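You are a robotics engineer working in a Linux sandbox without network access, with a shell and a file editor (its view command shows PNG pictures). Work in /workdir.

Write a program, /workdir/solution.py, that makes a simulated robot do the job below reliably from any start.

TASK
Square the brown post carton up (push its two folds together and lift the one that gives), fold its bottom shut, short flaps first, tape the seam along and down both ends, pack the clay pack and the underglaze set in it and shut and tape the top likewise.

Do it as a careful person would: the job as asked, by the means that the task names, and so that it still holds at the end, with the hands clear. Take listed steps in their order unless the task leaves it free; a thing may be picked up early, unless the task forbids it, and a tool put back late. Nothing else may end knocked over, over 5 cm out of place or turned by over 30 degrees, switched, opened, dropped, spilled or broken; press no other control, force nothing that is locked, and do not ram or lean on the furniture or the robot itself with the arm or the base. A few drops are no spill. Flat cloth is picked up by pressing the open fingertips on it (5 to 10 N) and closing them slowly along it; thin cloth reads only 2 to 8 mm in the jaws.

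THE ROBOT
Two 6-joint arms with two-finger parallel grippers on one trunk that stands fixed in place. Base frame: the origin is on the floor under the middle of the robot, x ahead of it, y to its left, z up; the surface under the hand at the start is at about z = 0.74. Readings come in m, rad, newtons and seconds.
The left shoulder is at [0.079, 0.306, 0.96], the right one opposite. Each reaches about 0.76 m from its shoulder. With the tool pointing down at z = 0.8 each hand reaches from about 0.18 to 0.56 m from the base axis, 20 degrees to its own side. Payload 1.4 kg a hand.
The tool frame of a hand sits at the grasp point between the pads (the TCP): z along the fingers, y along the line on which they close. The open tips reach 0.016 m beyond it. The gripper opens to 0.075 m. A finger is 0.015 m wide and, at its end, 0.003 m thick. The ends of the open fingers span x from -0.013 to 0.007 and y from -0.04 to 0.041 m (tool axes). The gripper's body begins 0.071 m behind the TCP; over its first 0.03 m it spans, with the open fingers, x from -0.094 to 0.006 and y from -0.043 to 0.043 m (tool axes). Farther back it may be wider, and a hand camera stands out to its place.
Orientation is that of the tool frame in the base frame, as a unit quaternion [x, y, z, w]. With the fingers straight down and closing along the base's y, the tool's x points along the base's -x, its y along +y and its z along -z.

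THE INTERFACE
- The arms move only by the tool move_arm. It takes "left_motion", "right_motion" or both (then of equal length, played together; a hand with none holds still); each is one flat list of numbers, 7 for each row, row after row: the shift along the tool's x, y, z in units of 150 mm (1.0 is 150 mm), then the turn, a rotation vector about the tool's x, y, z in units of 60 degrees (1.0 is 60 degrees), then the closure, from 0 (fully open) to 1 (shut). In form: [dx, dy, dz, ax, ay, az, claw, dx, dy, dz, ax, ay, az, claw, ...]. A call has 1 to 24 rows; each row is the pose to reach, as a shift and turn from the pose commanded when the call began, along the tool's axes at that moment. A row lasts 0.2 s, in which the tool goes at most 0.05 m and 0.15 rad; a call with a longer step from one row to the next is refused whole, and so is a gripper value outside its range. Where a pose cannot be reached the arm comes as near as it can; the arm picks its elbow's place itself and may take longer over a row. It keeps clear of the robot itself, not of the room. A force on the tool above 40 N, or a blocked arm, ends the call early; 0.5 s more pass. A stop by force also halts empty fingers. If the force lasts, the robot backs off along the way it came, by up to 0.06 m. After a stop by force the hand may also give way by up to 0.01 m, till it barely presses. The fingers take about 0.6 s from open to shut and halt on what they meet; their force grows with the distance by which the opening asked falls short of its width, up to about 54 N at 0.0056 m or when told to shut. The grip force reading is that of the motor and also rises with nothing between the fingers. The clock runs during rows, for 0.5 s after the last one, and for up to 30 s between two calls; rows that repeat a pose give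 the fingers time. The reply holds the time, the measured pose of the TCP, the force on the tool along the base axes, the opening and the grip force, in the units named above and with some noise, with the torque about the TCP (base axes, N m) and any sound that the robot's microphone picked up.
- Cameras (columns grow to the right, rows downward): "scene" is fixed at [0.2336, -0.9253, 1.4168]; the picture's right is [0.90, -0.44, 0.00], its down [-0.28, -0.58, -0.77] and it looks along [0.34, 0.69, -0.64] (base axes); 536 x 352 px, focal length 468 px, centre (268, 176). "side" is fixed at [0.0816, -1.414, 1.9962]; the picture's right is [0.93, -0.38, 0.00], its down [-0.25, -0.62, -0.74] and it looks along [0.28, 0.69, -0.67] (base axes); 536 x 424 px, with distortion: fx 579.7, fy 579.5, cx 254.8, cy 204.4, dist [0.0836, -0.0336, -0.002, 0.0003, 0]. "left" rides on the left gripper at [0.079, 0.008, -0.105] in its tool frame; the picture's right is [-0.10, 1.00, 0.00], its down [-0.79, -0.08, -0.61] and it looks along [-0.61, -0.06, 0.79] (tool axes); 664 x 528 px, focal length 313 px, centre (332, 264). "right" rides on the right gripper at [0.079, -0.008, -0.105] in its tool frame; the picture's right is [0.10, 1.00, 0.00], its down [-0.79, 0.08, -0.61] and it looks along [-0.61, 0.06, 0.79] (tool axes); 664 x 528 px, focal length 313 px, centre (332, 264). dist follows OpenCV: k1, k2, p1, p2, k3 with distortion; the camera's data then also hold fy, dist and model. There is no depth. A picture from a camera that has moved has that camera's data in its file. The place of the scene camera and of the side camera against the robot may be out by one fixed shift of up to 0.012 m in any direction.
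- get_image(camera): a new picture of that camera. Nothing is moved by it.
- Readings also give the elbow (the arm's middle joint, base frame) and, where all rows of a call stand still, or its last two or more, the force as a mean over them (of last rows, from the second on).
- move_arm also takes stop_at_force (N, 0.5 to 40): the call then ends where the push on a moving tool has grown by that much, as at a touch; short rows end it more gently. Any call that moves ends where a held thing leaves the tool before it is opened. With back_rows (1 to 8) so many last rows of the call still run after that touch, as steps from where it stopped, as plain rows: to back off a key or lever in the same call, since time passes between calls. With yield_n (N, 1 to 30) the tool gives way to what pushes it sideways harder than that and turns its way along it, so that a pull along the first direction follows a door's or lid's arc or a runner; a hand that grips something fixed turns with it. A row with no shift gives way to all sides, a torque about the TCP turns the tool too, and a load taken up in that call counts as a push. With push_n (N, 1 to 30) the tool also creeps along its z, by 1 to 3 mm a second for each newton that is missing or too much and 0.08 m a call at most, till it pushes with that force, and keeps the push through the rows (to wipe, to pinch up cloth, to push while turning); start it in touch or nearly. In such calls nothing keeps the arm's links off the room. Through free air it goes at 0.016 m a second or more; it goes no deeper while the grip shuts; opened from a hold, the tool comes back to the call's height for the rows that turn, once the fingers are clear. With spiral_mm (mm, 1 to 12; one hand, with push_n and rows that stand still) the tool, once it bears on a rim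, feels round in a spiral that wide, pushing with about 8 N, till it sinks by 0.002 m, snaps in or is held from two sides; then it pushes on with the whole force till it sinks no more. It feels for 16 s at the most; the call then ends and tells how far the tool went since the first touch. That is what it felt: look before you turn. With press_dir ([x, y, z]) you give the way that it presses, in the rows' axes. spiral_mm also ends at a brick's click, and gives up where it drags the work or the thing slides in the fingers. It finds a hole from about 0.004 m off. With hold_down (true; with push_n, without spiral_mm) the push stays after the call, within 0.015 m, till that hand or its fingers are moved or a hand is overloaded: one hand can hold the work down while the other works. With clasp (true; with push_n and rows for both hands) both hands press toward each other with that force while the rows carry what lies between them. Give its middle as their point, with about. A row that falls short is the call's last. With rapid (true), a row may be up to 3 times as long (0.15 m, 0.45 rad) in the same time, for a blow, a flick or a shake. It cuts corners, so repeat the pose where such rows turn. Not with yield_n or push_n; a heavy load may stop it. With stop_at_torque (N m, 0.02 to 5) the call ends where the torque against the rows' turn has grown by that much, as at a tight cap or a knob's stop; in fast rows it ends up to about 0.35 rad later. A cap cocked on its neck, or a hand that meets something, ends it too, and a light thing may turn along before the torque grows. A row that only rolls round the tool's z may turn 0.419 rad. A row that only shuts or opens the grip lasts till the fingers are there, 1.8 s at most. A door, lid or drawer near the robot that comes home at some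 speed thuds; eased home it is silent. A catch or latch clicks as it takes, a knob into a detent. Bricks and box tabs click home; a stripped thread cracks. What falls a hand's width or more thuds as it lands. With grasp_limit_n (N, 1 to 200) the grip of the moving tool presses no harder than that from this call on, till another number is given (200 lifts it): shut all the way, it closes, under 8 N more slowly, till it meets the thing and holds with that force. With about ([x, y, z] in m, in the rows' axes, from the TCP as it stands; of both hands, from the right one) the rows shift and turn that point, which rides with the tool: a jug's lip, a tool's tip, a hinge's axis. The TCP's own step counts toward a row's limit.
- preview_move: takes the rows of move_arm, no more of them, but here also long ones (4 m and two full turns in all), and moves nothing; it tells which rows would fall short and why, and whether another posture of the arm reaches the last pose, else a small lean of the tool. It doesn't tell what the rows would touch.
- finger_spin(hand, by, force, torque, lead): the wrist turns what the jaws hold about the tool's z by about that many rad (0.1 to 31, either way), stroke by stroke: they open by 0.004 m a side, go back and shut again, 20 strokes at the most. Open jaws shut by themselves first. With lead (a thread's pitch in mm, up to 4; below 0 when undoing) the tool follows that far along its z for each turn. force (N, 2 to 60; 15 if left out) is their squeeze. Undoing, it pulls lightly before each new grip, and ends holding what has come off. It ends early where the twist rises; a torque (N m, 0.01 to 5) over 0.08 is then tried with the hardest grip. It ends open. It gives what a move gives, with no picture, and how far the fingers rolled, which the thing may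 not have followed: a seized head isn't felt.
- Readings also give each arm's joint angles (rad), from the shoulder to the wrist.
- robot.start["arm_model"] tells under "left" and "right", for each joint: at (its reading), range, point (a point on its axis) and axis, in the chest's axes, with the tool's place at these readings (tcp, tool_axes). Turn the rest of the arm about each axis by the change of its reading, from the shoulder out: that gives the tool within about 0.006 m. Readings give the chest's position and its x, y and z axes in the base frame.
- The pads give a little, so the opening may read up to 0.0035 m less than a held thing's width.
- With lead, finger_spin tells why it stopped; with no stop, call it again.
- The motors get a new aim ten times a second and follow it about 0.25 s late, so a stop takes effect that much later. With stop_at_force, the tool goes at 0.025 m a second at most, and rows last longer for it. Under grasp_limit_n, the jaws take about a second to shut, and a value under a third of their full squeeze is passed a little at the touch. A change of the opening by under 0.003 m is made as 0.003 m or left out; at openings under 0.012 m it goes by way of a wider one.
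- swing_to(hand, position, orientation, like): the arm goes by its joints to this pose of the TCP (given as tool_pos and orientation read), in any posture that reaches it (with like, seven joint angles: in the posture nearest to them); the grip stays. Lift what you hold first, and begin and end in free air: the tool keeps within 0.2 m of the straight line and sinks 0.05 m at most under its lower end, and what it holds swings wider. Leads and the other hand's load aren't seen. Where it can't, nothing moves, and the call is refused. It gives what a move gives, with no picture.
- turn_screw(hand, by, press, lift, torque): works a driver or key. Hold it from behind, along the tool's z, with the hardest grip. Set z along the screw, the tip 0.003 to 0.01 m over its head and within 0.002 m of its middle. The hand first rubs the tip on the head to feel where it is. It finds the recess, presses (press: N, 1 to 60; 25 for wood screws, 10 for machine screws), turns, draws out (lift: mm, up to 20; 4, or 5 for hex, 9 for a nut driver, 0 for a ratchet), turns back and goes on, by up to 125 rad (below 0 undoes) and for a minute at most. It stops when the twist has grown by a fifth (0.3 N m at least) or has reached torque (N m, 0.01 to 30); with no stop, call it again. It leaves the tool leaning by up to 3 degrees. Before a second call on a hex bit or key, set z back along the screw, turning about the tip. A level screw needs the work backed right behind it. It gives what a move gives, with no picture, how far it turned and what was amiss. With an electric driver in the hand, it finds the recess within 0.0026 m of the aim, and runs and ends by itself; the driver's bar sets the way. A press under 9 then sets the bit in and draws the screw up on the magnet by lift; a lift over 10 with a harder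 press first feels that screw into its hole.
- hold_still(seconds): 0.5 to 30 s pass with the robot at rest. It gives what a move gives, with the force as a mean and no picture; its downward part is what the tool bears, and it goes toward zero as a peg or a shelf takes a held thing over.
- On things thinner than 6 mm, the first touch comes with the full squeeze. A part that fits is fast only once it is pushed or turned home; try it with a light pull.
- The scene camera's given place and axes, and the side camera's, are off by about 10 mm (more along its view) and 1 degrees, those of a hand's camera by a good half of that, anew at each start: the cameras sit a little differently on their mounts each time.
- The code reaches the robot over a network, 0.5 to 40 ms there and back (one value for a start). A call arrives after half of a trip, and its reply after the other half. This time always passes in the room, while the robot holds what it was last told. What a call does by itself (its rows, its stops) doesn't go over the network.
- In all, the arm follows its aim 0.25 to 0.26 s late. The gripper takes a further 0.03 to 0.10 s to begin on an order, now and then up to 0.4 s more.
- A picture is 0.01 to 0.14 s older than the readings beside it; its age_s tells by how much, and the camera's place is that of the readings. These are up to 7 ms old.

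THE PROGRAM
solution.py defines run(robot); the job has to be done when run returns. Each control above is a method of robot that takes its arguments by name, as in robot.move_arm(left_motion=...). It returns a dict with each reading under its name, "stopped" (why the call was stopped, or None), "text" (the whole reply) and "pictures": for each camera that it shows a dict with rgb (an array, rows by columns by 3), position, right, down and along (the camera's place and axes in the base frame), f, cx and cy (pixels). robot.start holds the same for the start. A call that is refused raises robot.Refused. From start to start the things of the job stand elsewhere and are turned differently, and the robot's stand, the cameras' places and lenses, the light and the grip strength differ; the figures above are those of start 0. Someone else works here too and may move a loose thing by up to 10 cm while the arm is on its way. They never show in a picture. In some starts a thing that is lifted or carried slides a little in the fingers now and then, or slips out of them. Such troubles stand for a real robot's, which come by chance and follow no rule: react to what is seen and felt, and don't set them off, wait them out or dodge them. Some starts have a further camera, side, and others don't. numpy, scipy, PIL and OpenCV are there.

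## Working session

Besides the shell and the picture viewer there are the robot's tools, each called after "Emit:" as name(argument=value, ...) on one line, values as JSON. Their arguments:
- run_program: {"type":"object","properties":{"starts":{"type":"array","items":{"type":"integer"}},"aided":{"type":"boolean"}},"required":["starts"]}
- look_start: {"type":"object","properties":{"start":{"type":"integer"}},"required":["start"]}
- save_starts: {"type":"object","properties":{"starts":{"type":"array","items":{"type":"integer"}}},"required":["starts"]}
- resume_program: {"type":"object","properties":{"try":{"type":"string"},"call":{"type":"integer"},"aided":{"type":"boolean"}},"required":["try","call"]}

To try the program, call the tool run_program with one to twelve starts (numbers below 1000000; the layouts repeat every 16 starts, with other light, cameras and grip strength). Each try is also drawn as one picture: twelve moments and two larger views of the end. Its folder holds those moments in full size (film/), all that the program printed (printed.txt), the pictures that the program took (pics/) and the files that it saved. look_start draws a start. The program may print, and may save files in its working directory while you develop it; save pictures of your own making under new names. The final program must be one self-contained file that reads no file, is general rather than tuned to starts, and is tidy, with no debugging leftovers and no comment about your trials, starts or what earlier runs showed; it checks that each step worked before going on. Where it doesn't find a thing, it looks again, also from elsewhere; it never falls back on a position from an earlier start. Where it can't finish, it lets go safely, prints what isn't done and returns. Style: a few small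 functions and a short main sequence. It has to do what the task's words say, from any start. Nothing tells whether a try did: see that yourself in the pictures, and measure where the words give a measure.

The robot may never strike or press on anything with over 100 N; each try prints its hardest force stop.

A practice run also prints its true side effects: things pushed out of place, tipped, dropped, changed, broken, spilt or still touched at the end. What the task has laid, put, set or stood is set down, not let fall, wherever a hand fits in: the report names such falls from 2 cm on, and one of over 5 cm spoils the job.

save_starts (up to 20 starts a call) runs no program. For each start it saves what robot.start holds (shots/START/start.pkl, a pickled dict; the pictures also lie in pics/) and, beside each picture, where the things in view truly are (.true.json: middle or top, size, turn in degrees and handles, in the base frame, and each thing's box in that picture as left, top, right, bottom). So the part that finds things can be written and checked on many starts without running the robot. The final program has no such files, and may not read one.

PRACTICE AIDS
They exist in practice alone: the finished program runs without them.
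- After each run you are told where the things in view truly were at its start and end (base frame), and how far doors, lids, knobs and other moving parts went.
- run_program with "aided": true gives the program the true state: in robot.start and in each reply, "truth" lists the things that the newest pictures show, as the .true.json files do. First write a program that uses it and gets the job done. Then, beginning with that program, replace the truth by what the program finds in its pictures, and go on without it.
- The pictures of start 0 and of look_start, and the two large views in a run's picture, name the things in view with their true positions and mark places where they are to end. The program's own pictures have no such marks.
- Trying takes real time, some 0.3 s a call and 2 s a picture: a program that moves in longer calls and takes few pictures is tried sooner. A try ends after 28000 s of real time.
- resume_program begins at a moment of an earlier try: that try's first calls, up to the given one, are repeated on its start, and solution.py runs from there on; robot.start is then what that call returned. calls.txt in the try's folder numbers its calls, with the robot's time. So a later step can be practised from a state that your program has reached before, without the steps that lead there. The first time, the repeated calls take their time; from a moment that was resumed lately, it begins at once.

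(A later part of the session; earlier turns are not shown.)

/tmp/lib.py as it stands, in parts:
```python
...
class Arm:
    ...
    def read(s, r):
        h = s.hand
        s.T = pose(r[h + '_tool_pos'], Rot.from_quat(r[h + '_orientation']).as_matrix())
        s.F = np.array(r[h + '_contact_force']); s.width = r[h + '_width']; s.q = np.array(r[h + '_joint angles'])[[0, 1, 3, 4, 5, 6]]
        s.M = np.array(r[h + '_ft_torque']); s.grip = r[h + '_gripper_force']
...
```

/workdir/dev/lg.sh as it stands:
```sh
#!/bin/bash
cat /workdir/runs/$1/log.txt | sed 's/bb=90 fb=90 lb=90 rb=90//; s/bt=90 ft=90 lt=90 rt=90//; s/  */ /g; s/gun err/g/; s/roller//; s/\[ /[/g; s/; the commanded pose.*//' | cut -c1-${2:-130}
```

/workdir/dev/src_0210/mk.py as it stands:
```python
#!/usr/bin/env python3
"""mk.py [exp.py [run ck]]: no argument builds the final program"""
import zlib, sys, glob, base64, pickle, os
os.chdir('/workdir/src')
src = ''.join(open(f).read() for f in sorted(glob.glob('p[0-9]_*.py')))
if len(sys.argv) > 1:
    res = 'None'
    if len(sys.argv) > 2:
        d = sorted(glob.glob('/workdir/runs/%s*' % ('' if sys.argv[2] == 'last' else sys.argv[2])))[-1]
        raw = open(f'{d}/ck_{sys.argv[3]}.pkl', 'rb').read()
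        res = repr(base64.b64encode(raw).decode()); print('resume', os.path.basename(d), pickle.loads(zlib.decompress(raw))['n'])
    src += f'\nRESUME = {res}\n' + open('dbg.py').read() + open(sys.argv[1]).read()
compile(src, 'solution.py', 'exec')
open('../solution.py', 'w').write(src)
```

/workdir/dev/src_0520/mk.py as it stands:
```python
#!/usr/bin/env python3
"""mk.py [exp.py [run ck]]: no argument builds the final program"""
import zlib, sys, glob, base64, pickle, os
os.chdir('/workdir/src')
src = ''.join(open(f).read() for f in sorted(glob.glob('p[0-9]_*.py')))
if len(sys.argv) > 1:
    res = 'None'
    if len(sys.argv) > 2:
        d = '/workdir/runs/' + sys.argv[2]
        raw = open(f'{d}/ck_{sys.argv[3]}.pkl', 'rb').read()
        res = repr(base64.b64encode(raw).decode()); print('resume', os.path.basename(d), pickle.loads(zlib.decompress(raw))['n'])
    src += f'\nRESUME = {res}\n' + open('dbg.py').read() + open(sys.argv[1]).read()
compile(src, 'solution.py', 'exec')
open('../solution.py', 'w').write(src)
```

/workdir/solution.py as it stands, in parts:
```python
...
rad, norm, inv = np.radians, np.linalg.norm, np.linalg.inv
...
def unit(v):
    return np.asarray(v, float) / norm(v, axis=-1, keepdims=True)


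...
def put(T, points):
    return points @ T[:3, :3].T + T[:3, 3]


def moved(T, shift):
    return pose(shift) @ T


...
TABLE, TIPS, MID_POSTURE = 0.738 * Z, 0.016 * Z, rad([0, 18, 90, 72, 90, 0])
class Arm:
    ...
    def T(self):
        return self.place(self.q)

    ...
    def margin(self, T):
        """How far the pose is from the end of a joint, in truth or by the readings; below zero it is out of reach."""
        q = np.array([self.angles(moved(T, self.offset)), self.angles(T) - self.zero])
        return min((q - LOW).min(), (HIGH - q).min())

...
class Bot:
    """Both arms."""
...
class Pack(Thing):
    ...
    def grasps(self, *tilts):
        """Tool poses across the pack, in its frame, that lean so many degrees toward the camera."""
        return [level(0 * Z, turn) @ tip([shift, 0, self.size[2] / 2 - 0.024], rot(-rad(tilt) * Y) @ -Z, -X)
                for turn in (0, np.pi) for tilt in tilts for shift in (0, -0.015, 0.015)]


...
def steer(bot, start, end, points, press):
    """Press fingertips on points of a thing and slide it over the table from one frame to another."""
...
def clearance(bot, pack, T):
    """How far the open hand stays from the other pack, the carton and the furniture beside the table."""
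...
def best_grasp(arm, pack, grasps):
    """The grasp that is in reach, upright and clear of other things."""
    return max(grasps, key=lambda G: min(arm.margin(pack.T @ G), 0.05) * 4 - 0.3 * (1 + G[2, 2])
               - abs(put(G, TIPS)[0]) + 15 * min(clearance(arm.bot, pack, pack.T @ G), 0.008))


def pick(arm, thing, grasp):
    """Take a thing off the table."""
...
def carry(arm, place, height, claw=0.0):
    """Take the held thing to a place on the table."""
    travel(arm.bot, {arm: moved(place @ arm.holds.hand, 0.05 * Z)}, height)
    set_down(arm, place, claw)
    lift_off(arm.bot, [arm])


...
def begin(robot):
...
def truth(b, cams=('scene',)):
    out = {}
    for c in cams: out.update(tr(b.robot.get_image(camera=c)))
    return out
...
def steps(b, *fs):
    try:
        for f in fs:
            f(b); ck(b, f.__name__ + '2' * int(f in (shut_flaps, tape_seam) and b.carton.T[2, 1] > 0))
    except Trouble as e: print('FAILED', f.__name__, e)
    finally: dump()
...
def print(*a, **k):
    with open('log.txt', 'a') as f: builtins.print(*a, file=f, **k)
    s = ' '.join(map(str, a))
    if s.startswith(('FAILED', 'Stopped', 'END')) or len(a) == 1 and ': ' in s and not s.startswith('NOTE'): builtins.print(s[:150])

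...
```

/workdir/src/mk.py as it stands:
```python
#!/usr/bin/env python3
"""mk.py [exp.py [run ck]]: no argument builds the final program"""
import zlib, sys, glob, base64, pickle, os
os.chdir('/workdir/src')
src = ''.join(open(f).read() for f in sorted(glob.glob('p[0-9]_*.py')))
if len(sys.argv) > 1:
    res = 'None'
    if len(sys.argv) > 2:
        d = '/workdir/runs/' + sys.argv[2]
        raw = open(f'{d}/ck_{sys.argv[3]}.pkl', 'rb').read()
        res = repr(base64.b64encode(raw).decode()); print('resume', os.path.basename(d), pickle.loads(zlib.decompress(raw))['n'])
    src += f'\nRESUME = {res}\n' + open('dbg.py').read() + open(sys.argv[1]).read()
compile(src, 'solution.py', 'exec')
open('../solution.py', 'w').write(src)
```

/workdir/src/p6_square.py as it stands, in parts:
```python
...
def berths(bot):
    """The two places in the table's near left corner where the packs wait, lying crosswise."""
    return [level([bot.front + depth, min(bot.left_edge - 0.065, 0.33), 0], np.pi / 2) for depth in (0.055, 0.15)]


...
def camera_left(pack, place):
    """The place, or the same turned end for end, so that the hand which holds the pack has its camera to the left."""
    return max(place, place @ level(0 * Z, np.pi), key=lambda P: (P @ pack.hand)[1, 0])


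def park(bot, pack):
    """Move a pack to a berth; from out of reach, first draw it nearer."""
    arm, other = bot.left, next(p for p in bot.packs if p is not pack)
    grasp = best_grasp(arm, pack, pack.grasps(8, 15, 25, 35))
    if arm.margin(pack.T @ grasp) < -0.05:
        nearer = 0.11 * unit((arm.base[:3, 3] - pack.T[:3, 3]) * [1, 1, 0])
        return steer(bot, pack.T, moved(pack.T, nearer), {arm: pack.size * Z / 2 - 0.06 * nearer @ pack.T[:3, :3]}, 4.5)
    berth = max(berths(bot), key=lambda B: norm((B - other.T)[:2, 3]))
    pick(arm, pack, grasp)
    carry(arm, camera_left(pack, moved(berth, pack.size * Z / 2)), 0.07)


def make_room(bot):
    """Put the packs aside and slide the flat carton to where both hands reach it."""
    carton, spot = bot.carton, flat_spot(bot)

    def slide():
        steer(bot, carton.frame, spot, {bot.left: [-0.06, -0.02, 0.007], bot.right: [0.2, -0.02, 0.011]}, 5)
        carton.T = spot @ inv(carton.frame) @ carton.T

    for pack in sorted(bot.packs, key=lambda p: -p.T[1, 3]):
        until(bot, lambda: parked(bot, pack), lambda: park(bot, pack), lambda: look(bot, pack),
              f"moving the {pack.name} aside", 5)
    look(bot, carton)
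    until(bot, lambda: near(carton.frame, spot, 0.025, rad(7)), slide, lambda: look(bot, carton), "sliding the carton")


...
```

```bash
cd /workdir; dev/lg.sh 100_start32 200
```

```text
> steer 36
 [698. -10. 29.] [702. -12. 42.] [3. -1. 0.] pitch 32.0 [0.677, -0.013, 0.758] 25.0 0
 [698. -10. 36.] [700. -10. 38.] [4. -1. 5.] pitch 33.0 [0.677, -0.013, 0.758] 25.0 0
 [673. 2. 36.] [672. 1. 40.] [6. -3. 6.] pitch 42.0 [0.677, -0.013, 0.758] 25.0 0
 [648. 14. 36.] [618. 28. 4.] [-7. 4. 1.] pitch 57.0 [0.677, -0.013, 0.758] 25.0 0
 [623. 25. 36.] [598. 37. 4.] [-5. 2. 1.] pitch 62.0 [0.677, -0.013, 0.758] 25.0 0
 [598. 37. 36.] [576. 49. 6.] [8. -3. 0.] pitch 64.0 [0.677, -0.013, 0.758] 25.0 0
fit 59 underg 1 f0.97 s0.72 [680 -12 18] y-155 err [3 1 0] y 25.0 
> steer 59
 [686. -15. 29.] [688. -18. 42.] [-1. 1. 2.] pitch 35.0 [0.677, -0.013, 0.758] 25.0 0
NOTE 69 stopped in row 5 (left hand): the arm was blocked (hand on something outside)
 [686. -15. 36.] [687. -14. 38.] [-1. 0. 8.] pitch 36.0 [0.677, -0.013, 0.758] 25.0 0
NOTE 73 stopped in row 8 (left hand): the arm was blocked (hand on something outside)
 [661. -3. 36.] [654. -1. 38.] [0. -1. 8.] pitch 46.0 [0.675, -0.012, 0.758] 24.0 0
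NOTE 77 stopped in row 5 (left hand): the force on the tool passed its limit at 40 N (the readings are from after the stop)
FAILED stopped in row 5 (left hand): the force on the tool passed its limit at 40 N (the readings are from after the stop)
fit 86 underg 1 f0.95 s0.56 [663 20 18] y-151 err [4 6 -4] y 33.0 
```

```bash
cd /workdir/src; python3 - <<'E'
s=open('p6_square.py').read()
old=s[s.index('def park(bot'):s.index('def make_room')]
new='''def draw_nearer(bot, pack):
    """Slide a pack toward the left shoulder by its near end, with the hand that comes down on it more steeply."""
    def near_end(arm):
        way = unit(put(inv(pack.T), arm.base[:3, 3]) * [1, 1, 0])
        return np.array([np.clip(0.06 * way[0], -0.032, 0.032), -0.006 * way[1], pack.size[2] / 2])

    arm = min(bot.arms, key=lambda arm: norm(put(pack.T, near_end(arm)) - arm.base[:3, 3]))
    pack.sure = False
    steer(bot, pack.T, moved(pack.T, 0.11 * unit((bot.left.base - pack.T)[:3, 3] * [1, 1, 0])), {arm: near_end(arm)}, 4.5)


def park(bot, pack):
    """Move a pack to a berth; from out of reach, first draw it nearer."""
    arm, other = bot.left, next(p for p in bot.packs if p is not pack)
    grasp = best_grasp(arm, pack, pack.grasps(8, 15, 25, 35))
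    if arm.margin(pack.T @ grasp) < -0.05 or clearance(bot, pack, pack.T @ grasp) < -0.02:
        return draw_nearer(bot, pack)
    berth = max(berths(bot), key=lambda B: norm((B - other.T)[:2, 3]))
    pick(arm, pack, grasp)
    carry(arm, camera_left(pack, moved(berth, pack.size * Z / 2)), 0.07)


'''
s=s.replace(old,new); open('p6_square.py','w').write(s)
E
cat > x3.py <<'E'
_mv = Bot.move
def _m(s, ways, forces=None, step=0.04):
    _mv(s, ways, forces, step)
    if sys._getframe(1).f_code.co_name in ('steer', 'touch_down') and len(ways) == 1:
        t = truth(s).get('underglaze set', {}); a, = ways; T = ways[a][-1]
        print(' ', a.name, (put(T, TIPS) * 1000).round(), (put(a.T, TIPS) * 1000).round(), np.round(s.robot.last[a.name + '_contact_force']), 'pitch', np.degrees(np.arcsin(-a.T[2, 2])).round(), t.get('centre'), t.get('yaw'), t.get('tilt'))
Bot.move = _m
LEAN = {}; os.environ['LEANMIN'] = '90'
def run(robot):
    b = begin(robot); steps(b, make_room)
E
python3 mk.py x3.py 098_start32 get_bearings; grep -n "draw_nearer\|clearance" ../solution.py
```

```text
resume 098_start32 36
911:def clearance(bot, pack, T):
924:               - abs(put(G, TIPS)[0]) + 15 * min(clearance(arm.bot, pack, pack.T @ G), 0.008))
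1024:def draw_nearer(bot, pack):
1039:    if arm.margin(pack.T @ grasp) < -0.05 or clearance(bot, pack, pack.T @ grasp) < -0.02:
1040:        return draw_nearer(bot, pack)
```

Emit:
resume_program(try="098_start32", call=36, aided=true)

```text
start 32: the program ran to its end; ended at 220 s after 135 calls; force stops 0; side effects: none; picture: runs/101_start32/film.png
truly, at the start (base frame, m): brown post carton middle [0.484, -0.213, 0.742], turned -57.0 degrees; clay pack middle [0.518, 0.013, 0.757], turned 63.0 degrees; brown post carton inside top [0.446, -0.237, 0.818], turned -57.0 degrees; underglaze set middle [0.677, -0.013, 0.758], turned 25.0 degrees; brown post carton left bottom flap middle [0.394, -0.23, 0.748], turned to 0.0 degrees (shut 90.0, open 0.0); brown post carton front bottom flap middle [0.409, -0.261, 0.742], turned to 0.0 degrees (shut 90.0, open 0.0); brown post carton left wall middle [0.465, -0.183, 0.748], turned to 2.0 degrees (shut 90.0, open 0.0); brown post carton back bottom flap middle [0.491, -0.387, 0.751], turned to 0.0 degrees (shut 90.0, open 0.0); brown post carton left top flap middle [0.536, -0.137, 0.748], turned to 0.0 degrees (shut 90.0, open 0.0); brown post carton front top flap middle [0.558, -0.164, 0.742], turned to 0.0 degrees (shut 90.0, open 0.0); brown post carton right bottom flap middle [0.514, -0.414, 0.744], turned to -0.0 degrees (shut 90.0, open 0.0); brown post carton back wall middle [0.566, -0.339, 0.751], turned to 178.0 degrees (shut 90.0, open 0.0); brown post carton back top flap middle [0.64, -0.29, 0.751], turned to 0.0 degrees (shut 90.0, open 0.0)
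truly, at the end (base frame, m): brown post carton middle [0.499, -0.036, 0.742], turned -87.0 degrees; clay pack middle [0.404, 0.199, 0.757], turned -90.0 degrees; brown post carton inside top [0.455, -0.038, 0.818], turned -87.0 degrees; underglaze set middle [0.5, 0.199, 0.758], turned -90.0 degrees; brown post carton right bottom flap middle [0.423, -0.224, 0.744], turned to -0.0 degrees (shut 90.0, open 0.0); brown post carton back bottom flap middle [0.417, -0.189, 0.751], turned to 0.0 degrees (shut 90.0, open 0.0); brown post carton left bottom flap middle [0.413, -0.004, 0.748], turned to 0.0 degrees (shut 90.0, open 0.0); brown post carton front bottom flap middle [0.41, -0.04, 0.742], turned to 0.1 degrees (shut 90.0, open 0.0); brown post carton right wall middle [0.508, -0.221, 0.744], turned to 2.0 degrees (shut 90.0, open 0.0); brown post carton left wall middle [0.497, 0.0, 0.748], turned to 2.0 degrees (shut 90.0, open 0.0); brown post carton back wall middle [0.506, -0.185, 0.751], turned to 178.0 degrees (shut 90.0, open 0.0)
truly, parts that move: brown post carton left bottom flap turns from 90 (shut) to 0 (open) degrees: 0 at the start, 0 to 0 on the way, 0 at the end; brown post carton front bottom flap turns from 90 (shut) to 0 (open) degrees: 0 at the start, 0 to 0.1 on the way, 0.1 at the end; brown post carton left wall turns from 90 (shut) to 0 (open) degrees: 2 at the start, 2 to 2 on the way, 2 at the end; brown post carton back bottom flap turns from 90 (shut) to 0 (open) degrees: 0 at the start, 0 to 0 on the way, 0 at the end; brown post carton left top flap turns from 90 (shut) to 0 (open) degrees: 0 at the start, 0 to 0 on the way, 0 at the end; brown post carton front top flap turns from 90 (shut) to 0 (open) degrees: 0 at the start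, 0 to 0.1 on the way, 0.1 at the end; brown post carton right bottom flap turns from 90 (shut) to 0 (open) degrees: -0 at the start, -0 to -0 on the way, -0 at the end; brown post carton back wall turns from 90 (shut) to 0 (open) degrees: 178 at the start, 178 to 178 on the way, 178 at the end
```

```bash
cd /workdir; dev/lg.sh 101_start32 200
```

```text
> park 36
> steer 36
 right [506. -16. 27.] [506. -15. 38.] [-0. -1. 7.] pitch 58.0 [0.677, -0.013, 0.758] 25.0 0
 right [506. -16. 34.] [506. -17. 38.] [-0. 0. 6.] pitch 58.0 [0.677, -0.013, 0.758] 25.0 0
 right [483. -2. 34.] [488. -4. 37.] [3. -1. 5.] pitch 57.0 [0.677, -0.013, 0.758] 25.0 0
 right [459. 12. 34.] [464. 12. 37.] [5. -0. 4.] pitch 57.0 [0.677, -0.013, 0.758] 25.0 0
 right [436. 27. 34.] [444. 26. 39.] [4. 0. 4.] pitch 57.0 [0.677, -0.013, 0.758] 25.0 0
 right [412. 41. 34.] [420. 41. 39.] [4. 0. 5.] pitch 56.0 [0.677, -0.013, 0.758] 25.0 0
found 6 clay pack [456. 43. 17.] y 22.0 up [0. 0. 1.] true [0.455, 0.043, 0.757] 22.0 0
> park 65
fit 69 clay p 1 f0.98 s0.74 [456 43 14] y22 err [1 0 -3] y 22.0 
fit 93 clay p 1 f0.86 s0.74 [404 199 17] y-89 err [0 0 0] y -90.0 
> park 93
> steer 93
 right [663. -20. 29.] [667. -19. 40.] [-8. -4. 2.] pitch 47.0 [0.677, -0.013, 0.758] 25.0 0
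 right [663. -20. 36.] [666. -19. 38.] [-2. -0. 5.] pitch 47.0 [0.677, -0.013, 0.758] 25.0 0
 right [638. -9. 36.] [644. -9. 40.] [8. 1. 4.] pitch 51.0 [0.658, -0.007, 0.758] 25.0 0
 right [613. 3. 36.] [616. 2. 39.] [3. -1. 3.] pitch 55.0 [0.631, 0.005, 0.758] 25.0 0
 right [588. 15. 36.] [593. 16. 38.] [6. 1. 5.] pitch 57.0 [0.61, 0.018, 0.758] 26.0 0
 right [563. 27. 36.] [570. 27. 39.] [7. 1. 5.] pitch 57.0 [0.587, 0.029, 0.758] 25.0 0
found 6 underglaze set [587. 29. 18.] y 26.0 up [0. 0. 1.] true [0.586, 0.029, 0.758] 25.0 0
> park 122
fit 126 underg 1 f0.99 s0.82 [586 31 17] y25 err [0 2 -1] y 25.0 
fit 151 underg 1 f0.85 s0.73 [502 199 18] y-88 err [2 0 0] y -90.0 
fit 153 carton 1 f0.94 s0.63 [487 -213 78] y-57 err [3 0 0] y -57.0 [2 0 0 0 0 0 0 0 0]
 true | [0.484, -0.213, 0.742] y-57 t0 
> steer 153
fit 171 carton 1 f0.96 s0.53 [502 -35 78] y-87 err [3 1 0] y -87.0 [2 0 0 0 0 0 0 0 0]
 true lw=2 | [0.499, -0.036, 0.742] y-87 t0 
CK make_room 171 t 220
```

```bash
cd /workdir/src; python3 - <<'E'
s=open('p6_square.py').read()
old=s[s.index('def draw_nearer(bot'):s.index('def make_room')]
new='''def draw_toward(bot, pack, berth):
    """Slide a pack some way by its near end, with the hand that comes down on it more steeply."""
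    way = unit((berth - pack.T)[:3, 3] * [1, 1, 0])

    def near_end(arm):
        along = unit(put(inv(pack.T), arm.base[:3, 3]))[0]
        return np.array([np.clip(0.07 * along, -0.032, 0.032), -0.006 * way @ pack.T[:3, 1], pack.size[2] / 2])

    arm = min(bot.arms, key=lambda arm: norm(put(pack.T, near_end(arm)) - arm.base[:3, 3]))
    pack.sure = False
    steer(bot, pack.T, moved(pack.T, 0.11 * way), {arm: near_end(arm)}, 4.5)


def park(bot, pack):
    """Move a pack to a berth; from out of reach, first draw it nearer."""
    arm, other = bot.left, next(p for p in bot.packs if p is not pack)
    berth = max(berths(bot), key=lambda B: norm((B - other.T)[:2, 3]))
    grasp = best_grasp(arm, pack, pack.grasps(8, 15, 25, 35))
    if arm.margin(pack.T @ grasp) < -0.05:
        return draw_toward(bot, pack, berth)
    pick(arm, pack, grasp)
    carry(arm, camera_left(pack, moved(berth, pack.size * Z / 2)), 0.07)


'''
s=s.replace(old,new); open('p6_square.py','w').write(s)
E
cd ..; cat dev/pb.sh; dev/pb.sh 098_start33 098_start36 098_start38 098_start39 098_start40; grep -n -B8 -A6 "in the way" runs/098_start36/log.txt | cut -c1-170; cat src/p8_tape.py
```

```text
#!/bin/bash
for r in "$@"; do echo "== $r"; /workdir/dev/lg.sh $r 150 | grep -v "heard: \(rip\|snap\)" | grep -E "^(NOTE|SHORT|FAILED|END|looking|moving|packing|laying|taping|standing|folding|sliding|turning|squar)"; done
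== 098_start33
moving the clay pack aside: the clay pack is no longer where it was
END 827 1320
== 098_start36
SHORT right 224 [-3. 4. -3.] F [2. -1. -5.] [-29. 48. 81. 50. 91. -74.] [0.2 -0.2 0. -0. -0.3 0.2]
SHORT right 276 [-11. -1. -17.] F [-1. 0. -0.] [-46. 47. 88. 43. 67. 89.] [0.2 2. 0.8 0.1 3.9 0.2]
taping: something is in the way of the tape gun
SHORT right 282 [-11. -1. -16.] F [-2. 1. 0.] [-46. 48. 88. 43. 67. 88.] [0.3 1.8 0.8 0.2 3.9 0.5]
END 784 1290
== 098_start38
END 716 1166
== 098_start39
END 765 1229
== 098_start40
SHORT left 468 [5. -1. 3.] F [-3. 3. -3.] [38. 62. 55. 56. 86. -52.] [-0.1 -0.9 -0.3 0.1 0.4 0.2]
END 719 1160
50-  roller [109   2 -35] [-2 -5 -7] [451  41 180]
51-  roller [108   5 -20] [-1 -4 -6] [451  41 181]
52-  roller [108   6 -11] [ 0 -4 -5] [451  41 181]
53-  roller [94 -2 11] [-2 -2 -7] [452  45 180]
54-  roller [95 -9  3] [-3 -1 -1] [455  46 180]
55-  roller [-20  -5   3] [-2 -3 -2] [453  47 180]
56-  roller [ -1  19 124] [ 0 -1 -6] [455  48 180]
57-SHORT right 276 [-11.  -1. -17.] F [-1.  0. -0.] [-46.  47.  88.  43.  67.  89.] [0.2 2.  0.8 0.1 3.9 0.2]
58:taping: something is in the way of the tape gun
59-SHORT right 282 [-11.  -1. -16.] F [-2.  1.  0.] [-46.  48.  88.  43.  67.  88.] [0.3 1.8 0.8 0.2 3.9 0.5]
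60-fit 290 carton 1 f0.97 s0.45 [467  -4 127] y-83 [89 90 90 90 90  0  0  0  0]
61-    true 
62-fit 293 carton 1 f0.97 s0.64 [466  -6 127] y-83 [90 54 90 57 90  0  0  0  0]
63-    true 
64-found 3 tape gun [ 482. -482.   29.] y 44.0 up [0. 0. 1.] true None None None


# ---------------------------------------------------------------- taping

def across_handle(roll, lean, way, x=-0.085, depth=0.015):
    """A tool pose across the gun's handle, in the gun's frame."""
    return pose([x, -0.0165, 0], rot(roll * X)) @ tip(-depth * Z, [np.sin(lean), 0, -np.cos(lean)], way * X)


def shift_gun(bot, goal):
    """Take the gun as near to a pose as the wrist allows. If it is not lying on its side plate, roll it that way."""
    arm, gun, yaws = bot.right, bot.gun, range(0, 360, 10)
    grasps = [across_handle(roll, lean, way) for roll in rad([0, 90, 180, 270]) for lean in rad([0, 20, 35] + [55] * int(gun.T[2, 0] < -0.5)) for way in (1, -1)]
    if gun.flat:
        places = [goal @ level(0 * Z, rad(yaw)) for yaw in yaws]
    else:
        lies = gun.lain(-90, -48, yaws) + gun.lain(180, 0, [55]) if gun.T[2, 2] < -0.7 else gun.lain(25 * np.sign(gun.T[2, 1]), 0, yaws)
        places = [moved(T, bench(bot)[:3, 3] * [1, 1, 0] + [0.03, 0.04, 0]) for T in lies]

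    def ease(choice):
        G, P = choice
        fitting = -0.1 * norm(between(goal, P)) if gun.flat else 0.2 * (P @ G)[:2, 2] @ [0.8, 0.6]
        return 2 * min(arm.margin(gun.T @ G), 0.05) + min(arm.margin(P @ G), 0.08) - 0.1 * (gun.T @ G)[2, 2] + fitting

    grasp, place = max(((G, P) for G in grasps if (gun.T @ G)[2, 2] < -0.6 for P in places), key=ease)
    pick(arm, gun, grasp)
    carry(arm, place, *((0.07, 0.0) if gun.flat else (0.28, 0.33)))
    gun.sure = place[2, 2] > 0.99


def bench(bot):
    """Where the gun lies between two strips."""
    return level([max(0.47, bot.front + 0.14), max(bot.gun.home[1, 3] - 0.05, -0.48), 0.029], rad(45))


def lay_gun(bot, goal):
    gun = bot.gun
    look(bot, gun)
    until(bot, lambda: near(gun.T, goal, 0.03, rad(14)), lambda: shift_gun(bot, goal), lambda: look(bot, gun),
          "laying the tape gun in its place", 8)


def tidy_gun(bot):
    lay_gun(bot, bot.gun.home)


def hold_seam(bot):
    """Press both long flaps down near their left end."""
    left, carton, F = bot.left, bot.carton, bot.carton.lid
    angles = np.minimum(carton.joints[carton.long_flaps], np.pi / 2)
    slit, spring = 0.038 * np.diff(np.sin(angles))[0], np.cos(angles.mean()) * Z

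    def over(height):
        return F @ tip([-0.068, -slit * min(height / 0.05, 1), height], [0.82, 0, -0.57], -Z)

    left.claw = 0.0
    travel(bot, {left: over(0.1)}, F[2, 3] + 0.12)
    bot.settle({left: over(0.08)})
    left.move(over(0.04), force=-5.5 * spring, step=0.01)
    left.claw = 0.3
    left.move(over(0.01), over(0.002), force=-18 * spring, step=0.01)
    left.move(over(0.002), force=-13 * Z)
    _, aside, up = put(inv(F) @ left.T, TIPS)
    if abs(aside) > 0.02 or up > 0.019:
        raise Trouble("the long flaps did not go down")


def roll_tape(bot):
    """Roll tape up the right end wall and along the seam to beyond its middle, and tear it off."""
    (left, arm), gun, F = bot.arms, bot.gun, bot.carton.lid
    hold, low = left.T, -0.048 if bot.carton.top_up else -0.06

    def roller(u, up, lean):
        R = rot(-rad(lean) * Y) @ np.column_stack([-Z, X, -Y])
        return F @ pose([u, 0, up], R) @ pose(-gun.ROLLER) @ gun.hand

    def roll(push, *points):
        """Move the roller while it pushes with a force that the left hand takes up; give where it has got to."""
        if bot.heard_snap:
            raise Trouble("the tape tore too early")
        forces = {arm: F[:3, :3] @ push, left: F[:3, :3] @ [-0.7 * push[0], 0, -13]}
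        bot.move({arm: [roller(*p) for p in points], left: [hold] * len(points)}, forces, step=0.008)
        return put(inv(F) @ arm.T @ inv(gun.hand), gun.ROLLER)

    aside, lift, bot.heard_snap = roller(0.22, 0.07 - F[2, 3], -10), 0.3, False
    bot.swing({arm: arm.reach(aside)})
    bot.settle({arm: roller(0.15, low, -10)})
    roll([0, 0, 0], (0.128, low, -10))
    wall = roll([-4, 0, 0], (0.12, low, -10))[0]
    for up in -0.035, -0.022, -0.015:
        lift += 50 * (up - roll([-4, 0, lift], (wall, up, -4))[2])
    roll([-1, 0, 0], (wall + 0.006, 0.0, 0), (wall - 0.006, 0.013, 3))
    roll([-1, 0, -5], (wall - 0.008, 0.0115, 6))
    roll([-1, 0, -5], (0.06, 0.0115, 16), (-0.008, 0.0115, 13))
    roll([0, 0, 0], (-0.012, 0.06, 12), (0, 0.13, 10))
    arm.move(roller(0.22, 0.08, 0), aside)


def lay_strip(bot):
    arm, gun, carton = bot.right, bot.gun, bot.carton
    shut_flaps(bot)
    lay_gun(bot, bench(bot))
    hold_seam(bot)
    pick(arm, gun, across_handle(0, rad(20), 1, -0.0645, 0.02))
    arm.move(raised(arm.T, 0.09))
    roll_tape(bot)
    carton.joints[carton.upper] = np.pi / 2
    carry(arm, gun.T, 0.09)
    bot.left.move(moved(bot.left.T, 0.03 * Z), moved(bot.left.T, 0.12 * Z), step=0.015)


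def taped(carton):
    """Whether the last pictures show tape on the seam from its middle to the right end, and down that end."""
    def contrast(view, points):
        across = put(carton.lid, np.array([[[u, v, up] for v in (-0.05, -0.008, 0.008, 0.05)] for u, up in points]))
        tones = sample(view.tone, view.project(across))
        return tones[:, 1:3] - tones[:, ::3].mean(1, keepdims=True)

    seam, end = [[u, 0] for u in np.arange(0, 0.1, 0.01)], [[0.113, -down] for down in np.arange(0.01, 0.041, 0.005)]
    along = [contrast(view, seam)[..., 0].min(1) > 0.12 for view in carton.views]
    down = [norm(contrast(view, end), axis=2).min(1) > 0.07 for view in carton.views if view.arm.name == "right"]
    return carton.joints[carton.upper].min() > rad(80) and min(np.any(along, 0).mean(), np.any(down, 0).mean()) > 0.8


def turn_round(bot, spot):
    """Slide the carton half a turn round, by fingertips on two corners of its upper face."""
    carton = bot.carton
    goal = spot if heading(carton.T) > 0 else spot @ level(0 * Z, np.pi)
    foot = lambda: level(carton.lid[:3, 3] * [1, 1, 0], heading(carton.T))

    def stroke():
        rest = wrap(heading(goal) - heading(carton.T) - 2) + 2
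        start, end = foot(), level(spot[:3, 3], heading(carton.T) + min(rest, rad(95)))
        corners = [np.array([u, v, 0]) for u in (-0.092, 0.092) for v in (-0.057, 0.057)]
        corner = max(corners, key=lambda p: put(blend(start, end, 0.5), p)[1])
        steer(bot, start, end, {arm: -arm.side * corner + carton.lid[2, 3] * Z for arm in bot.arms}, 6 if carton.top_up else 4)
        carton.T = end @ inv(start) @ carton.T

    until(bot, lambda: near(foot(), goal, 0.025, rad(9)), stroke, lambda: look(bot, carton), "turning the carton round", 6)


def tape_half(bot, loose):
    """Lay a strip over the right end. While the long flaps are loose, they spring up again if it fails."""
    carton = bot.carton

    def check():
        look(bot, carton)
        if loose and not taped(carton):
            carton.joints[carton.long_flaps] = rad(55)
            look(bot, carton, bends(carton.long_flaps))

    until(bot, lambda: taped(carton), lambda: lay_strip(bot), check, "taping", 6)
    carton.joints[carton.upper] = np.pi / 2


def tape_seam(bot):
    """Tape from the right end to past the middle, turn the carton round, and do the same again."""
    tape_half(bot, loose=True)
    turn_round(bot, work_spot(bot, -0.02))
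    tape_half(bot, loose=False)
```

View /workdir/runs/098_start36/film.png

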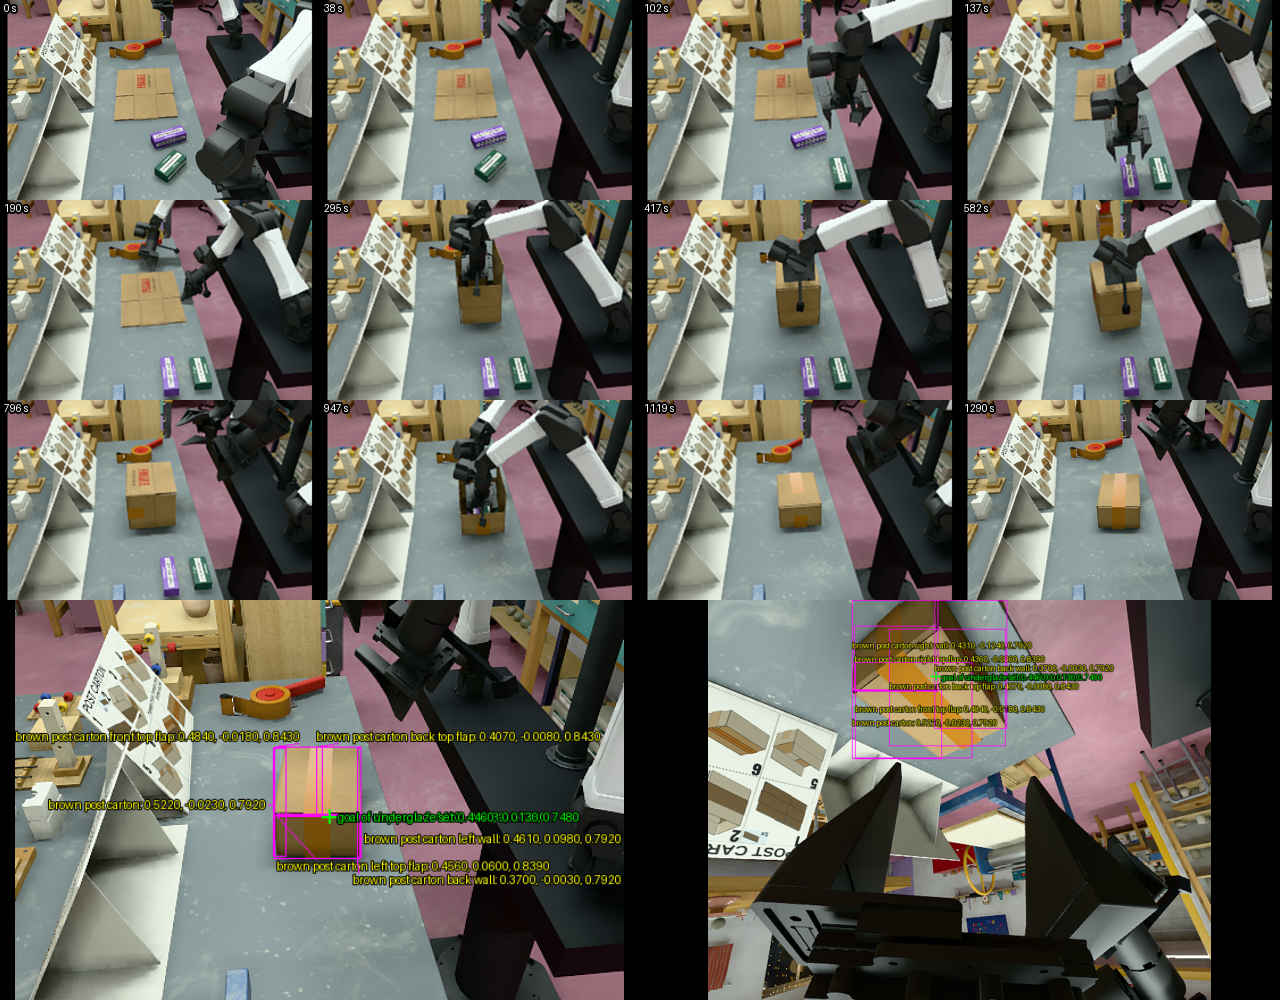

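```bash
cd /workdir; cat src/p2_cal.py; cat src/xa.py; cat src/smoke.py | head -40
```

```text
# ---------------------------------------------------------------- cameras

HOME = rad([20, -1, 82, 78, 69, -20])
SURVEY = rad([[36, -26, 102, 70, 86, -41], [42, -26, 138, 29, 100, -39], [12, 22, 80, 72, 60, -89],
              [7, 32, 66, 70, 49, -2], [-4, 28, 97, 48, 34, 82], [-43, 5, 137, 50, 29, 43],
              [-41, 13, 73, 78, 72, -8], [-9, -17, 92, 80, 108, -77], [30, -7, 139, 41, 148, -97],
              [28, 36, 74, 76, 122, -70], [26, 5, 80, 76, 105, 0], [20, -1, 82, 78, 69, -20]])
FINGERS = np.array([(220, 212), (264, 212), (264, 420), (305, 420), (305, 368), (395, 362), (388, 195), (432, 195),
                    (478, 262), (570, 322), (622, 400), (550, 490), (550, 528), (130, 528), (130, 478), (55, 400),
                    (82, 348), (188, 262)])

GREY, WHITE = (0, 360, 0, 0.17, 0.55), (0, 360, 0, 0.2, 1.18)
CARD, RED = (18, 28, 0.32, 1, 0.08), (0, 14, 0.35, 1, 0.15)
GREEN, PURPLE = (118, 60, 0.14, 1, 0.08), (255, 48, 0.18, 1, 0.1)


class View:
    """A picture from a hand camera."""

    def __init__(self, arm):
        picture = arm.bot.robot.get_image(camera=arm.name)["pictures"][arm.name]
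        self.arm, self.read, self.rgb = arm, arm.read, picture["rgb"]
        self.C = arm.camera(arm.read)
        self.f, self.centre = picture["f"], np.array([picture["cx"], picture["cy"]]) - 0.5
        free = cv2.fillPoly(np.ones(self.rgb.shape[:2], np.uint8), [FINGERS if arm.claw == 0 else cv2.convexHull(FINGERS)], 0)
        self.free = free[:, ::-arm.side].copy()
        r, g, b = np.log(cv2.GaussianBlur(self.rgb.astype(np.float32), (0, 0), 0.7) + 25).transpose(2, 0, 1)
        self.tone = np.dstack([r - b, 2 * g - r - b, 0.2 * (r + g + b)])

    def project(self, points):
        p = (points - self.C[:3, 3]) @ self.C[:3, :3]
        return p[..., :2] / np.maximum(p[..., 2:], 0.01) * self.f + self.centre

    def mask(self, colour):
        """Where the picture has a colour, given by its hue and saturation against the table's grey."""
        balanced = cv2.blur(self.rgb, (3, 3)) / self.arm.grey
        hue, strength, light = cv2.split(cv2.cvtColor(balanced.astype(np.float32), cv2.COLOR_RGB2HSV))
        first, span, weakest, strongest, darkest = colour
        found = ((hue - first) % 360 <= span) & (strength >= weakest) & (strength <= strongest) & (light > darkest)
        return cv2.medianBlur(found.astype(np.uint8), 3)


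def features(view):
    """Rays and descriptors of the picture's features."""
    points, looks = cv2.SIFT_create(1500, contrastThreshold=0.03).detectAndCompute(view.rgb, view.free)
    xy = (np.array([p.pt for p in points]) - 0.25 - view.centre) / view.f
    return np.c_[xy, np.ones(len(xy))], np.sqrt(looks / looks.sum(1, keepdims=True))


def matches(views):
    """Rows of the numbers of two views from one camera, and of two rays that show the same point."""
    found, rows = [features(view) for view in views], [np.zeros((0, 8))]
    for a, b in combinations(range(len(views)), 2):
        if views[a].arm is views[b].arm:
            unlike = 1 - found[a][1] @ found[b][1].T
            best, second = np.partition(unlike, 1)[:, :2].T
            clear = best < 0.6 * second
            p, q = found[a][0][clear], found[b][0][unlike.argmin(1)[clear]]
            if len(p) >= 15:
                _, agree = cv2.findEssentialMat(p[:, :2], q[:, :2], np.eye(3), cv2.USAC_MAGSAC, 0.999, 0.003)
                if agree is not None and agree.sum() >= 15:
                    k = np.flatnonzero(agree)[::agree.sum() // 50 + 1]
                    rows.append(np.c_[np.tile([a, b], (len(k), 1)), unit(p[k]), unit(q[k])])
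    return np.vstack(rows)


def solve(misses, x, weights, widths, tight=np.ones_like):
    """Least squares that keeps x small and heeds a miss the less the farther it lies beyond each step's width."""
    y = misses(x)
    J = np.array([(misses(x + 1e-4 * e) - y) / 1e-4 for e in np.eye(len(x))]).T
    for width in widths:
        r, k = misses(x), tight(x)
        w = weights / (1 + (r / width)**2)
        x = x - np.linalg.solve(J.T @ (w[:, None] * J) + np.diag(k), J.T @ (w * r) + k * x)
    return x


class Calibration:
    """The arms' errors, fitted so that rays to the same point meet and that things lie flat on the table."""
    SPREAD = np.repeat([0.012, 0.02, 0.02, 0.07, 0.07, 0.07, 0.004, 0.006, 0.005, 0.01], [1] * 6 + [3] * 4)
    PLAY, SLIDE = np.repeat([0.0005, 0.0018], 3), np.array([0.02, 0.02, 0, 0, 0, 0.1])

    def __init__(self, bot, views):
        self.bot, self.views, self.pairs, self.x = bot, views, matches(views), np.zeros(36 + 6 * len(views))
        for width, self.loose in (20, 5), (6, 5), (2, 5), (1, 3), (0.5, 1.5), (0.5, 0.7):
            self.x = solve(self.gaps, self.x, 0.5 / width**2, [width] * 5, self.tight)
        if (abs(self.gaps(self.x)) < 1).sum() < max(300, 0.6 * len(self.pairs)):
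            raise Trouble("the pictures do not agree with the arms' readings")

    def tight(self, x):
        """How firmly each part of x is held to zero. A view that strays far from the readings is let go."""
        k, plays = np.ones_like(x), slice(36, len(self.x))
        k[plays] = np.repeat(1 / (self.loose**2 + 0.7 * (x[plays].reshape(-1, 6)**2).mean(1)), 6)
        return k

    def gaps(self, x):
        """Place arms and cameras by x; give by how many pixels the rays miss each other."""
        for arm, errors in zip(self.bot.arms, x[:36].reshape(2, 18)):
            arm.set_errors(errors * self.SPREAD)
        for view, play in zip(self.views, x[36:].reshape(-1, 6)):
            view.C = view.arm.camera(view.read) @ screw(play * self.PLAY)
        A, B = np.array([view.C for view in self.views])[self.pairs[:, :2].T.astype(int)]
        p, q = (A[:, :3, :3] @ self.pairs[:, 2:5, None])[..., 0], (B[:, :3, :3] @ self.pairs[:, 5:, None])[..., 0]
        m, n = np.cross((A - B)[:, :3, 3], p), np.cross((A - B)[:, :3, 3], q)
        return (m * q).sum(1) / np.sqrt((m * m + n * n).sum(1)) * self.views[0].f

    def refine(self, things, marks, width):
        """Take in the marks of things, and slide the things over the table to match."""
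        def poses(x):
            return {thing: thing.changed(np.r_[slide * self.SLIDE, 0 * thing.joints])[0]
                    for thing, slide in zip(things, x[len(self.x):].reshape(-1, 6))}

        def misses(x):
            gaps, T = self.gaps(x[:len(self.x)]), poses(x)
            return np.concatenate([gaps, *(mark.misses(T[mark.thing], mark.thing.joints) for mark in marks)])

        weights = np.concatenate([np.full(len(self.pairs), 2.0), *(0.1 * mark.weights for mark in marks)])
        widths = [np.where(np.arange(len(weights)) < len(self.pairs), 0.5, width)] * 4
        x = solve(misses, np.r_[self.x, np.zeros(6 * len(things))], weights, widths, self.tight)
        misses(x)
        for thing, T in poses(x).items():
            thing.T = T
        self.x = x[:len(self.x)]


def survey(bot, turn):
    """Look at the table from many postures, all turned a little about the shoulders."""
    views = []
    for arm in bot.arms:
        arm.set_errors(np.zeros(18))
    for q in SURVEY:
        bot.swing({arm: q + [turn, 0, 0, 0, 0, 0] for arm in bot.arms})
        views += [View(arm) for arm in bot.arms]
    return views
def run(robot):
    b = begin(robot); steps(b, *[s for _, s in STEPS][FIRST:])
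    with suppress(Trouble): b.swing({arm: HOME for arm in b.arms})
    print('END', b.robot.n, round(b.robot.t))
FIRST = 0
"""run ../solution.py against a kinematic stand-in; LAY=n picks the layout"""
import pickle, sys, os, zlib, numpy as np, tempfile
G = {}; exec(open('/workdir/solution.py').read(), G); os.chdir(tempfile.mkdtemp()); globals().update({k: G[k] for k in 'level rad X Y Z'.split()})
class Fake:
    class Refused(Exception): pass
    def __init__(s):
        s.start = pickle.load(open('/workdir/shots/4/start.pkl', 'rb')); s.b = G['Bot'](s); s.r = {k: v for k, v in s.start.items() if k != 'pictures'}; s.r.update(stopped=None, text='time', time=0)
        if G.get('RESUME'):
            for a, d in zip(s.b.arms, pickle.loads(zlib.decompress(G['base64'].b64decode(G['RESUME'])))['arms']): a.sent = a.read = d['sent']; s.r[a.name + '_joint angles'] = np.insert(a.sent, 2, 0)
    def move_arm(s, **k):
        for a in s.b.arms:
            if a.name + '_motion' in k:
                rows = np.array(k[a.name + '_motion']).reshape(-1, 7); assert len(rows) <= 24; T0 = P = a.place(a.sent)
                for r in rows:
                    T = T0 @ G['screw'](r[:6] * np.repeat([0.15, np.pi / 3], 3)); d = G['between'](P, T); P = T
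                    assert np.linalg.norm(d[:3]) <= 0.05 and np.linalg.norm(d[3:]) <= 0.15, d
                    a.sent = a.angles(T); a.read = np.clip(a.read, a.sent - G['FRICTION'], a.sent + G['FRICTION'])
                s.r[a.name + '_joint angles'] = np.insert(a.read, 2, 0); s.r[a.name + '_width'] = max(0.075 * (1 - r[6]), {25: 0.048, 200: 0.023}.get(k.get('grasp_limit_n'), s.r[a.name + '_width'] if s.r[a.name + '_width'] < 0.05 else 0))
        s.r['time'] += 0.5 + 0.2 * len(rows); return dict(s.r)
    def hold_still(s, seconds): s.r['time'] += seconds; return dict(s.r)
    def swing_to(s, **k): return dict(s.r)
    def get_image(s, camera): return dict(pictures={camera: s.start['pictures'][camera]}, truth=[], text='')
def _fit(s, *a, **k):
    s.filled = s.sharp = 1
    if len(s.joints) and s.joints[0] > 1: s.joints[0] = np.pi / 2
    return True
G['Thing'].fit = _fit
_grip = G['Arm'].grip
def grip(s, claw, limit=200):
    _grip(s, claw, limit)
    if claw == 1 and limit == 200 and s.T[2, 3] > 0.1: s.width = 0.002
G['Arm'].grip = grip; G['Arm'].short_of = lambda s, T: 0
_hs = G.get('hold_seam')
def hold_seam(b):
    try: _hs(b)
    except G['Trouble']: b.carton.joints[b.carton.upper] = np.pi / 2
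G['hold_seam'] = hold_seam
_ls = G['lay_strip']; DONE = set()
def key(c, end): return (c.T[2, 1] > 0, end * G['heading'](c.T) > 0)
def lay_strip(b): _ls(b); DONE.add(key(b.carton, 1))
```

```bash
cd /workdir/src; python3 mk.py xa.py; LAY=0 timeout 500 python3 smoke.py | tail -5
```

```text
Traceback (most recent call last):
  File "/workdir/src/smoke.py", line 60, in <module>
    f = Fake(); G['run'](f); os.system('grep -h LEAN log.txt | cut -c1-130 | sort -t"(" -k3 -n -r | awk \'!s[int($3/10)]++\' | head -20'); print('smoke ok', round(f.r['time']))
                ~~~~~~~~^^^
  File "<string>", line 1646, in run
  File "<string>", line 1612, in steps
  File "<string>", line 1057, in make_room
  File "<string>", line 999, in until
  File "<string>", line 1057, in <lambda>
  File "<string>", line 852, in look
  File "<string>", line 845, in search
AttributeError: 'Bot' object has no attribute 'table'
```

```bash
cd /workdir/src; tail -n +41 smoke.py | head -20 | cut -c1-260; sed -i "s/^f = Fake(); G\['run'\]/G['Thing'].seek = lambda s, *a: []; G['Bot'].table = None\nf = Fake(); G['run']/" smoke.py; LAY=5 timeout 500 python3 smoke.py | tail -3 | cut -c1-150
```

```text
_tp = G['taped']; _in = G['inside']
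G['lay_strip'] = lay_strip; G['taped'] = lambda c: (_tp(c), key(c, 1) in DONE)[1]
G['inside'] = lambda b, p: (_in(b, p), np.linalg.norm(p.T[:2, 3] - b.carton.T[:2, 3]) < 0.1)[1]
G['rep'] = G['see'] = lambda *a, **k: None
def bearings(b):
    L = pickle.load(open('/workdir/src/lay.pk', 'rb'))[int(os.environ.get('LAY', 0))]
    b.things = b.carton, b.gun, *b.packs = G['Carton'](), G['Gun'](), G['Pack']('clay pack', [.1, .052, .034], G['GREEN'], 3), G['Pack']('underglaze set', [.12, .045, .036], G['PURPLE'], 1.5)
    for t, k in zip(b.things, ('brown post carton', 'red tape gun', 'clay pack', 'underglaze set')): L[k] = L[k] or [0.5, -0.55 if 'gun' in k else -0.2, 10 if 'gun' in k else -90]; t.T = level([*L[k][:2], t.T[2, 3]], rad(L[k][2]))
    b.gun.home = b.gun.T
    b.front, b.left_edge = float(os.environ.get('FRONT', 0.36)), float(os.environ.get('EDGE', b.gun.T[1, 3] + 0.88))
    for a in b.arms: a.grey = np.array([140, 150, 145.])
    b.swing({a: G['HOME'] for a in b.arms})
G['get_bearings'] = bearings; G['STEPS'][0] = ('x', bearings)
_steer = G['steer']
def steer(bot, start, end, *a):
    _steer(bot, start, end, *a)
    if list(a[0].values())[0][2] > 0.08: return
    t = min(bot.things, key=lambda t: np.linalg.norm(t.T[:2, 3] - start[:2, 3])); t.T = end @ np.linalg.inv(start) @ t.T
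G['steer'] = steer
f = Fake(); G['run'](f); os.system('grep -h LEAN log.txt | cut -c1-130 | sort -t"(" -k3 -n -r | awk \'!s[int($3/10)]++\' | head -20'); print('smoke ok', round(f.r['time']))
END 537 952
smoke ok 952
```

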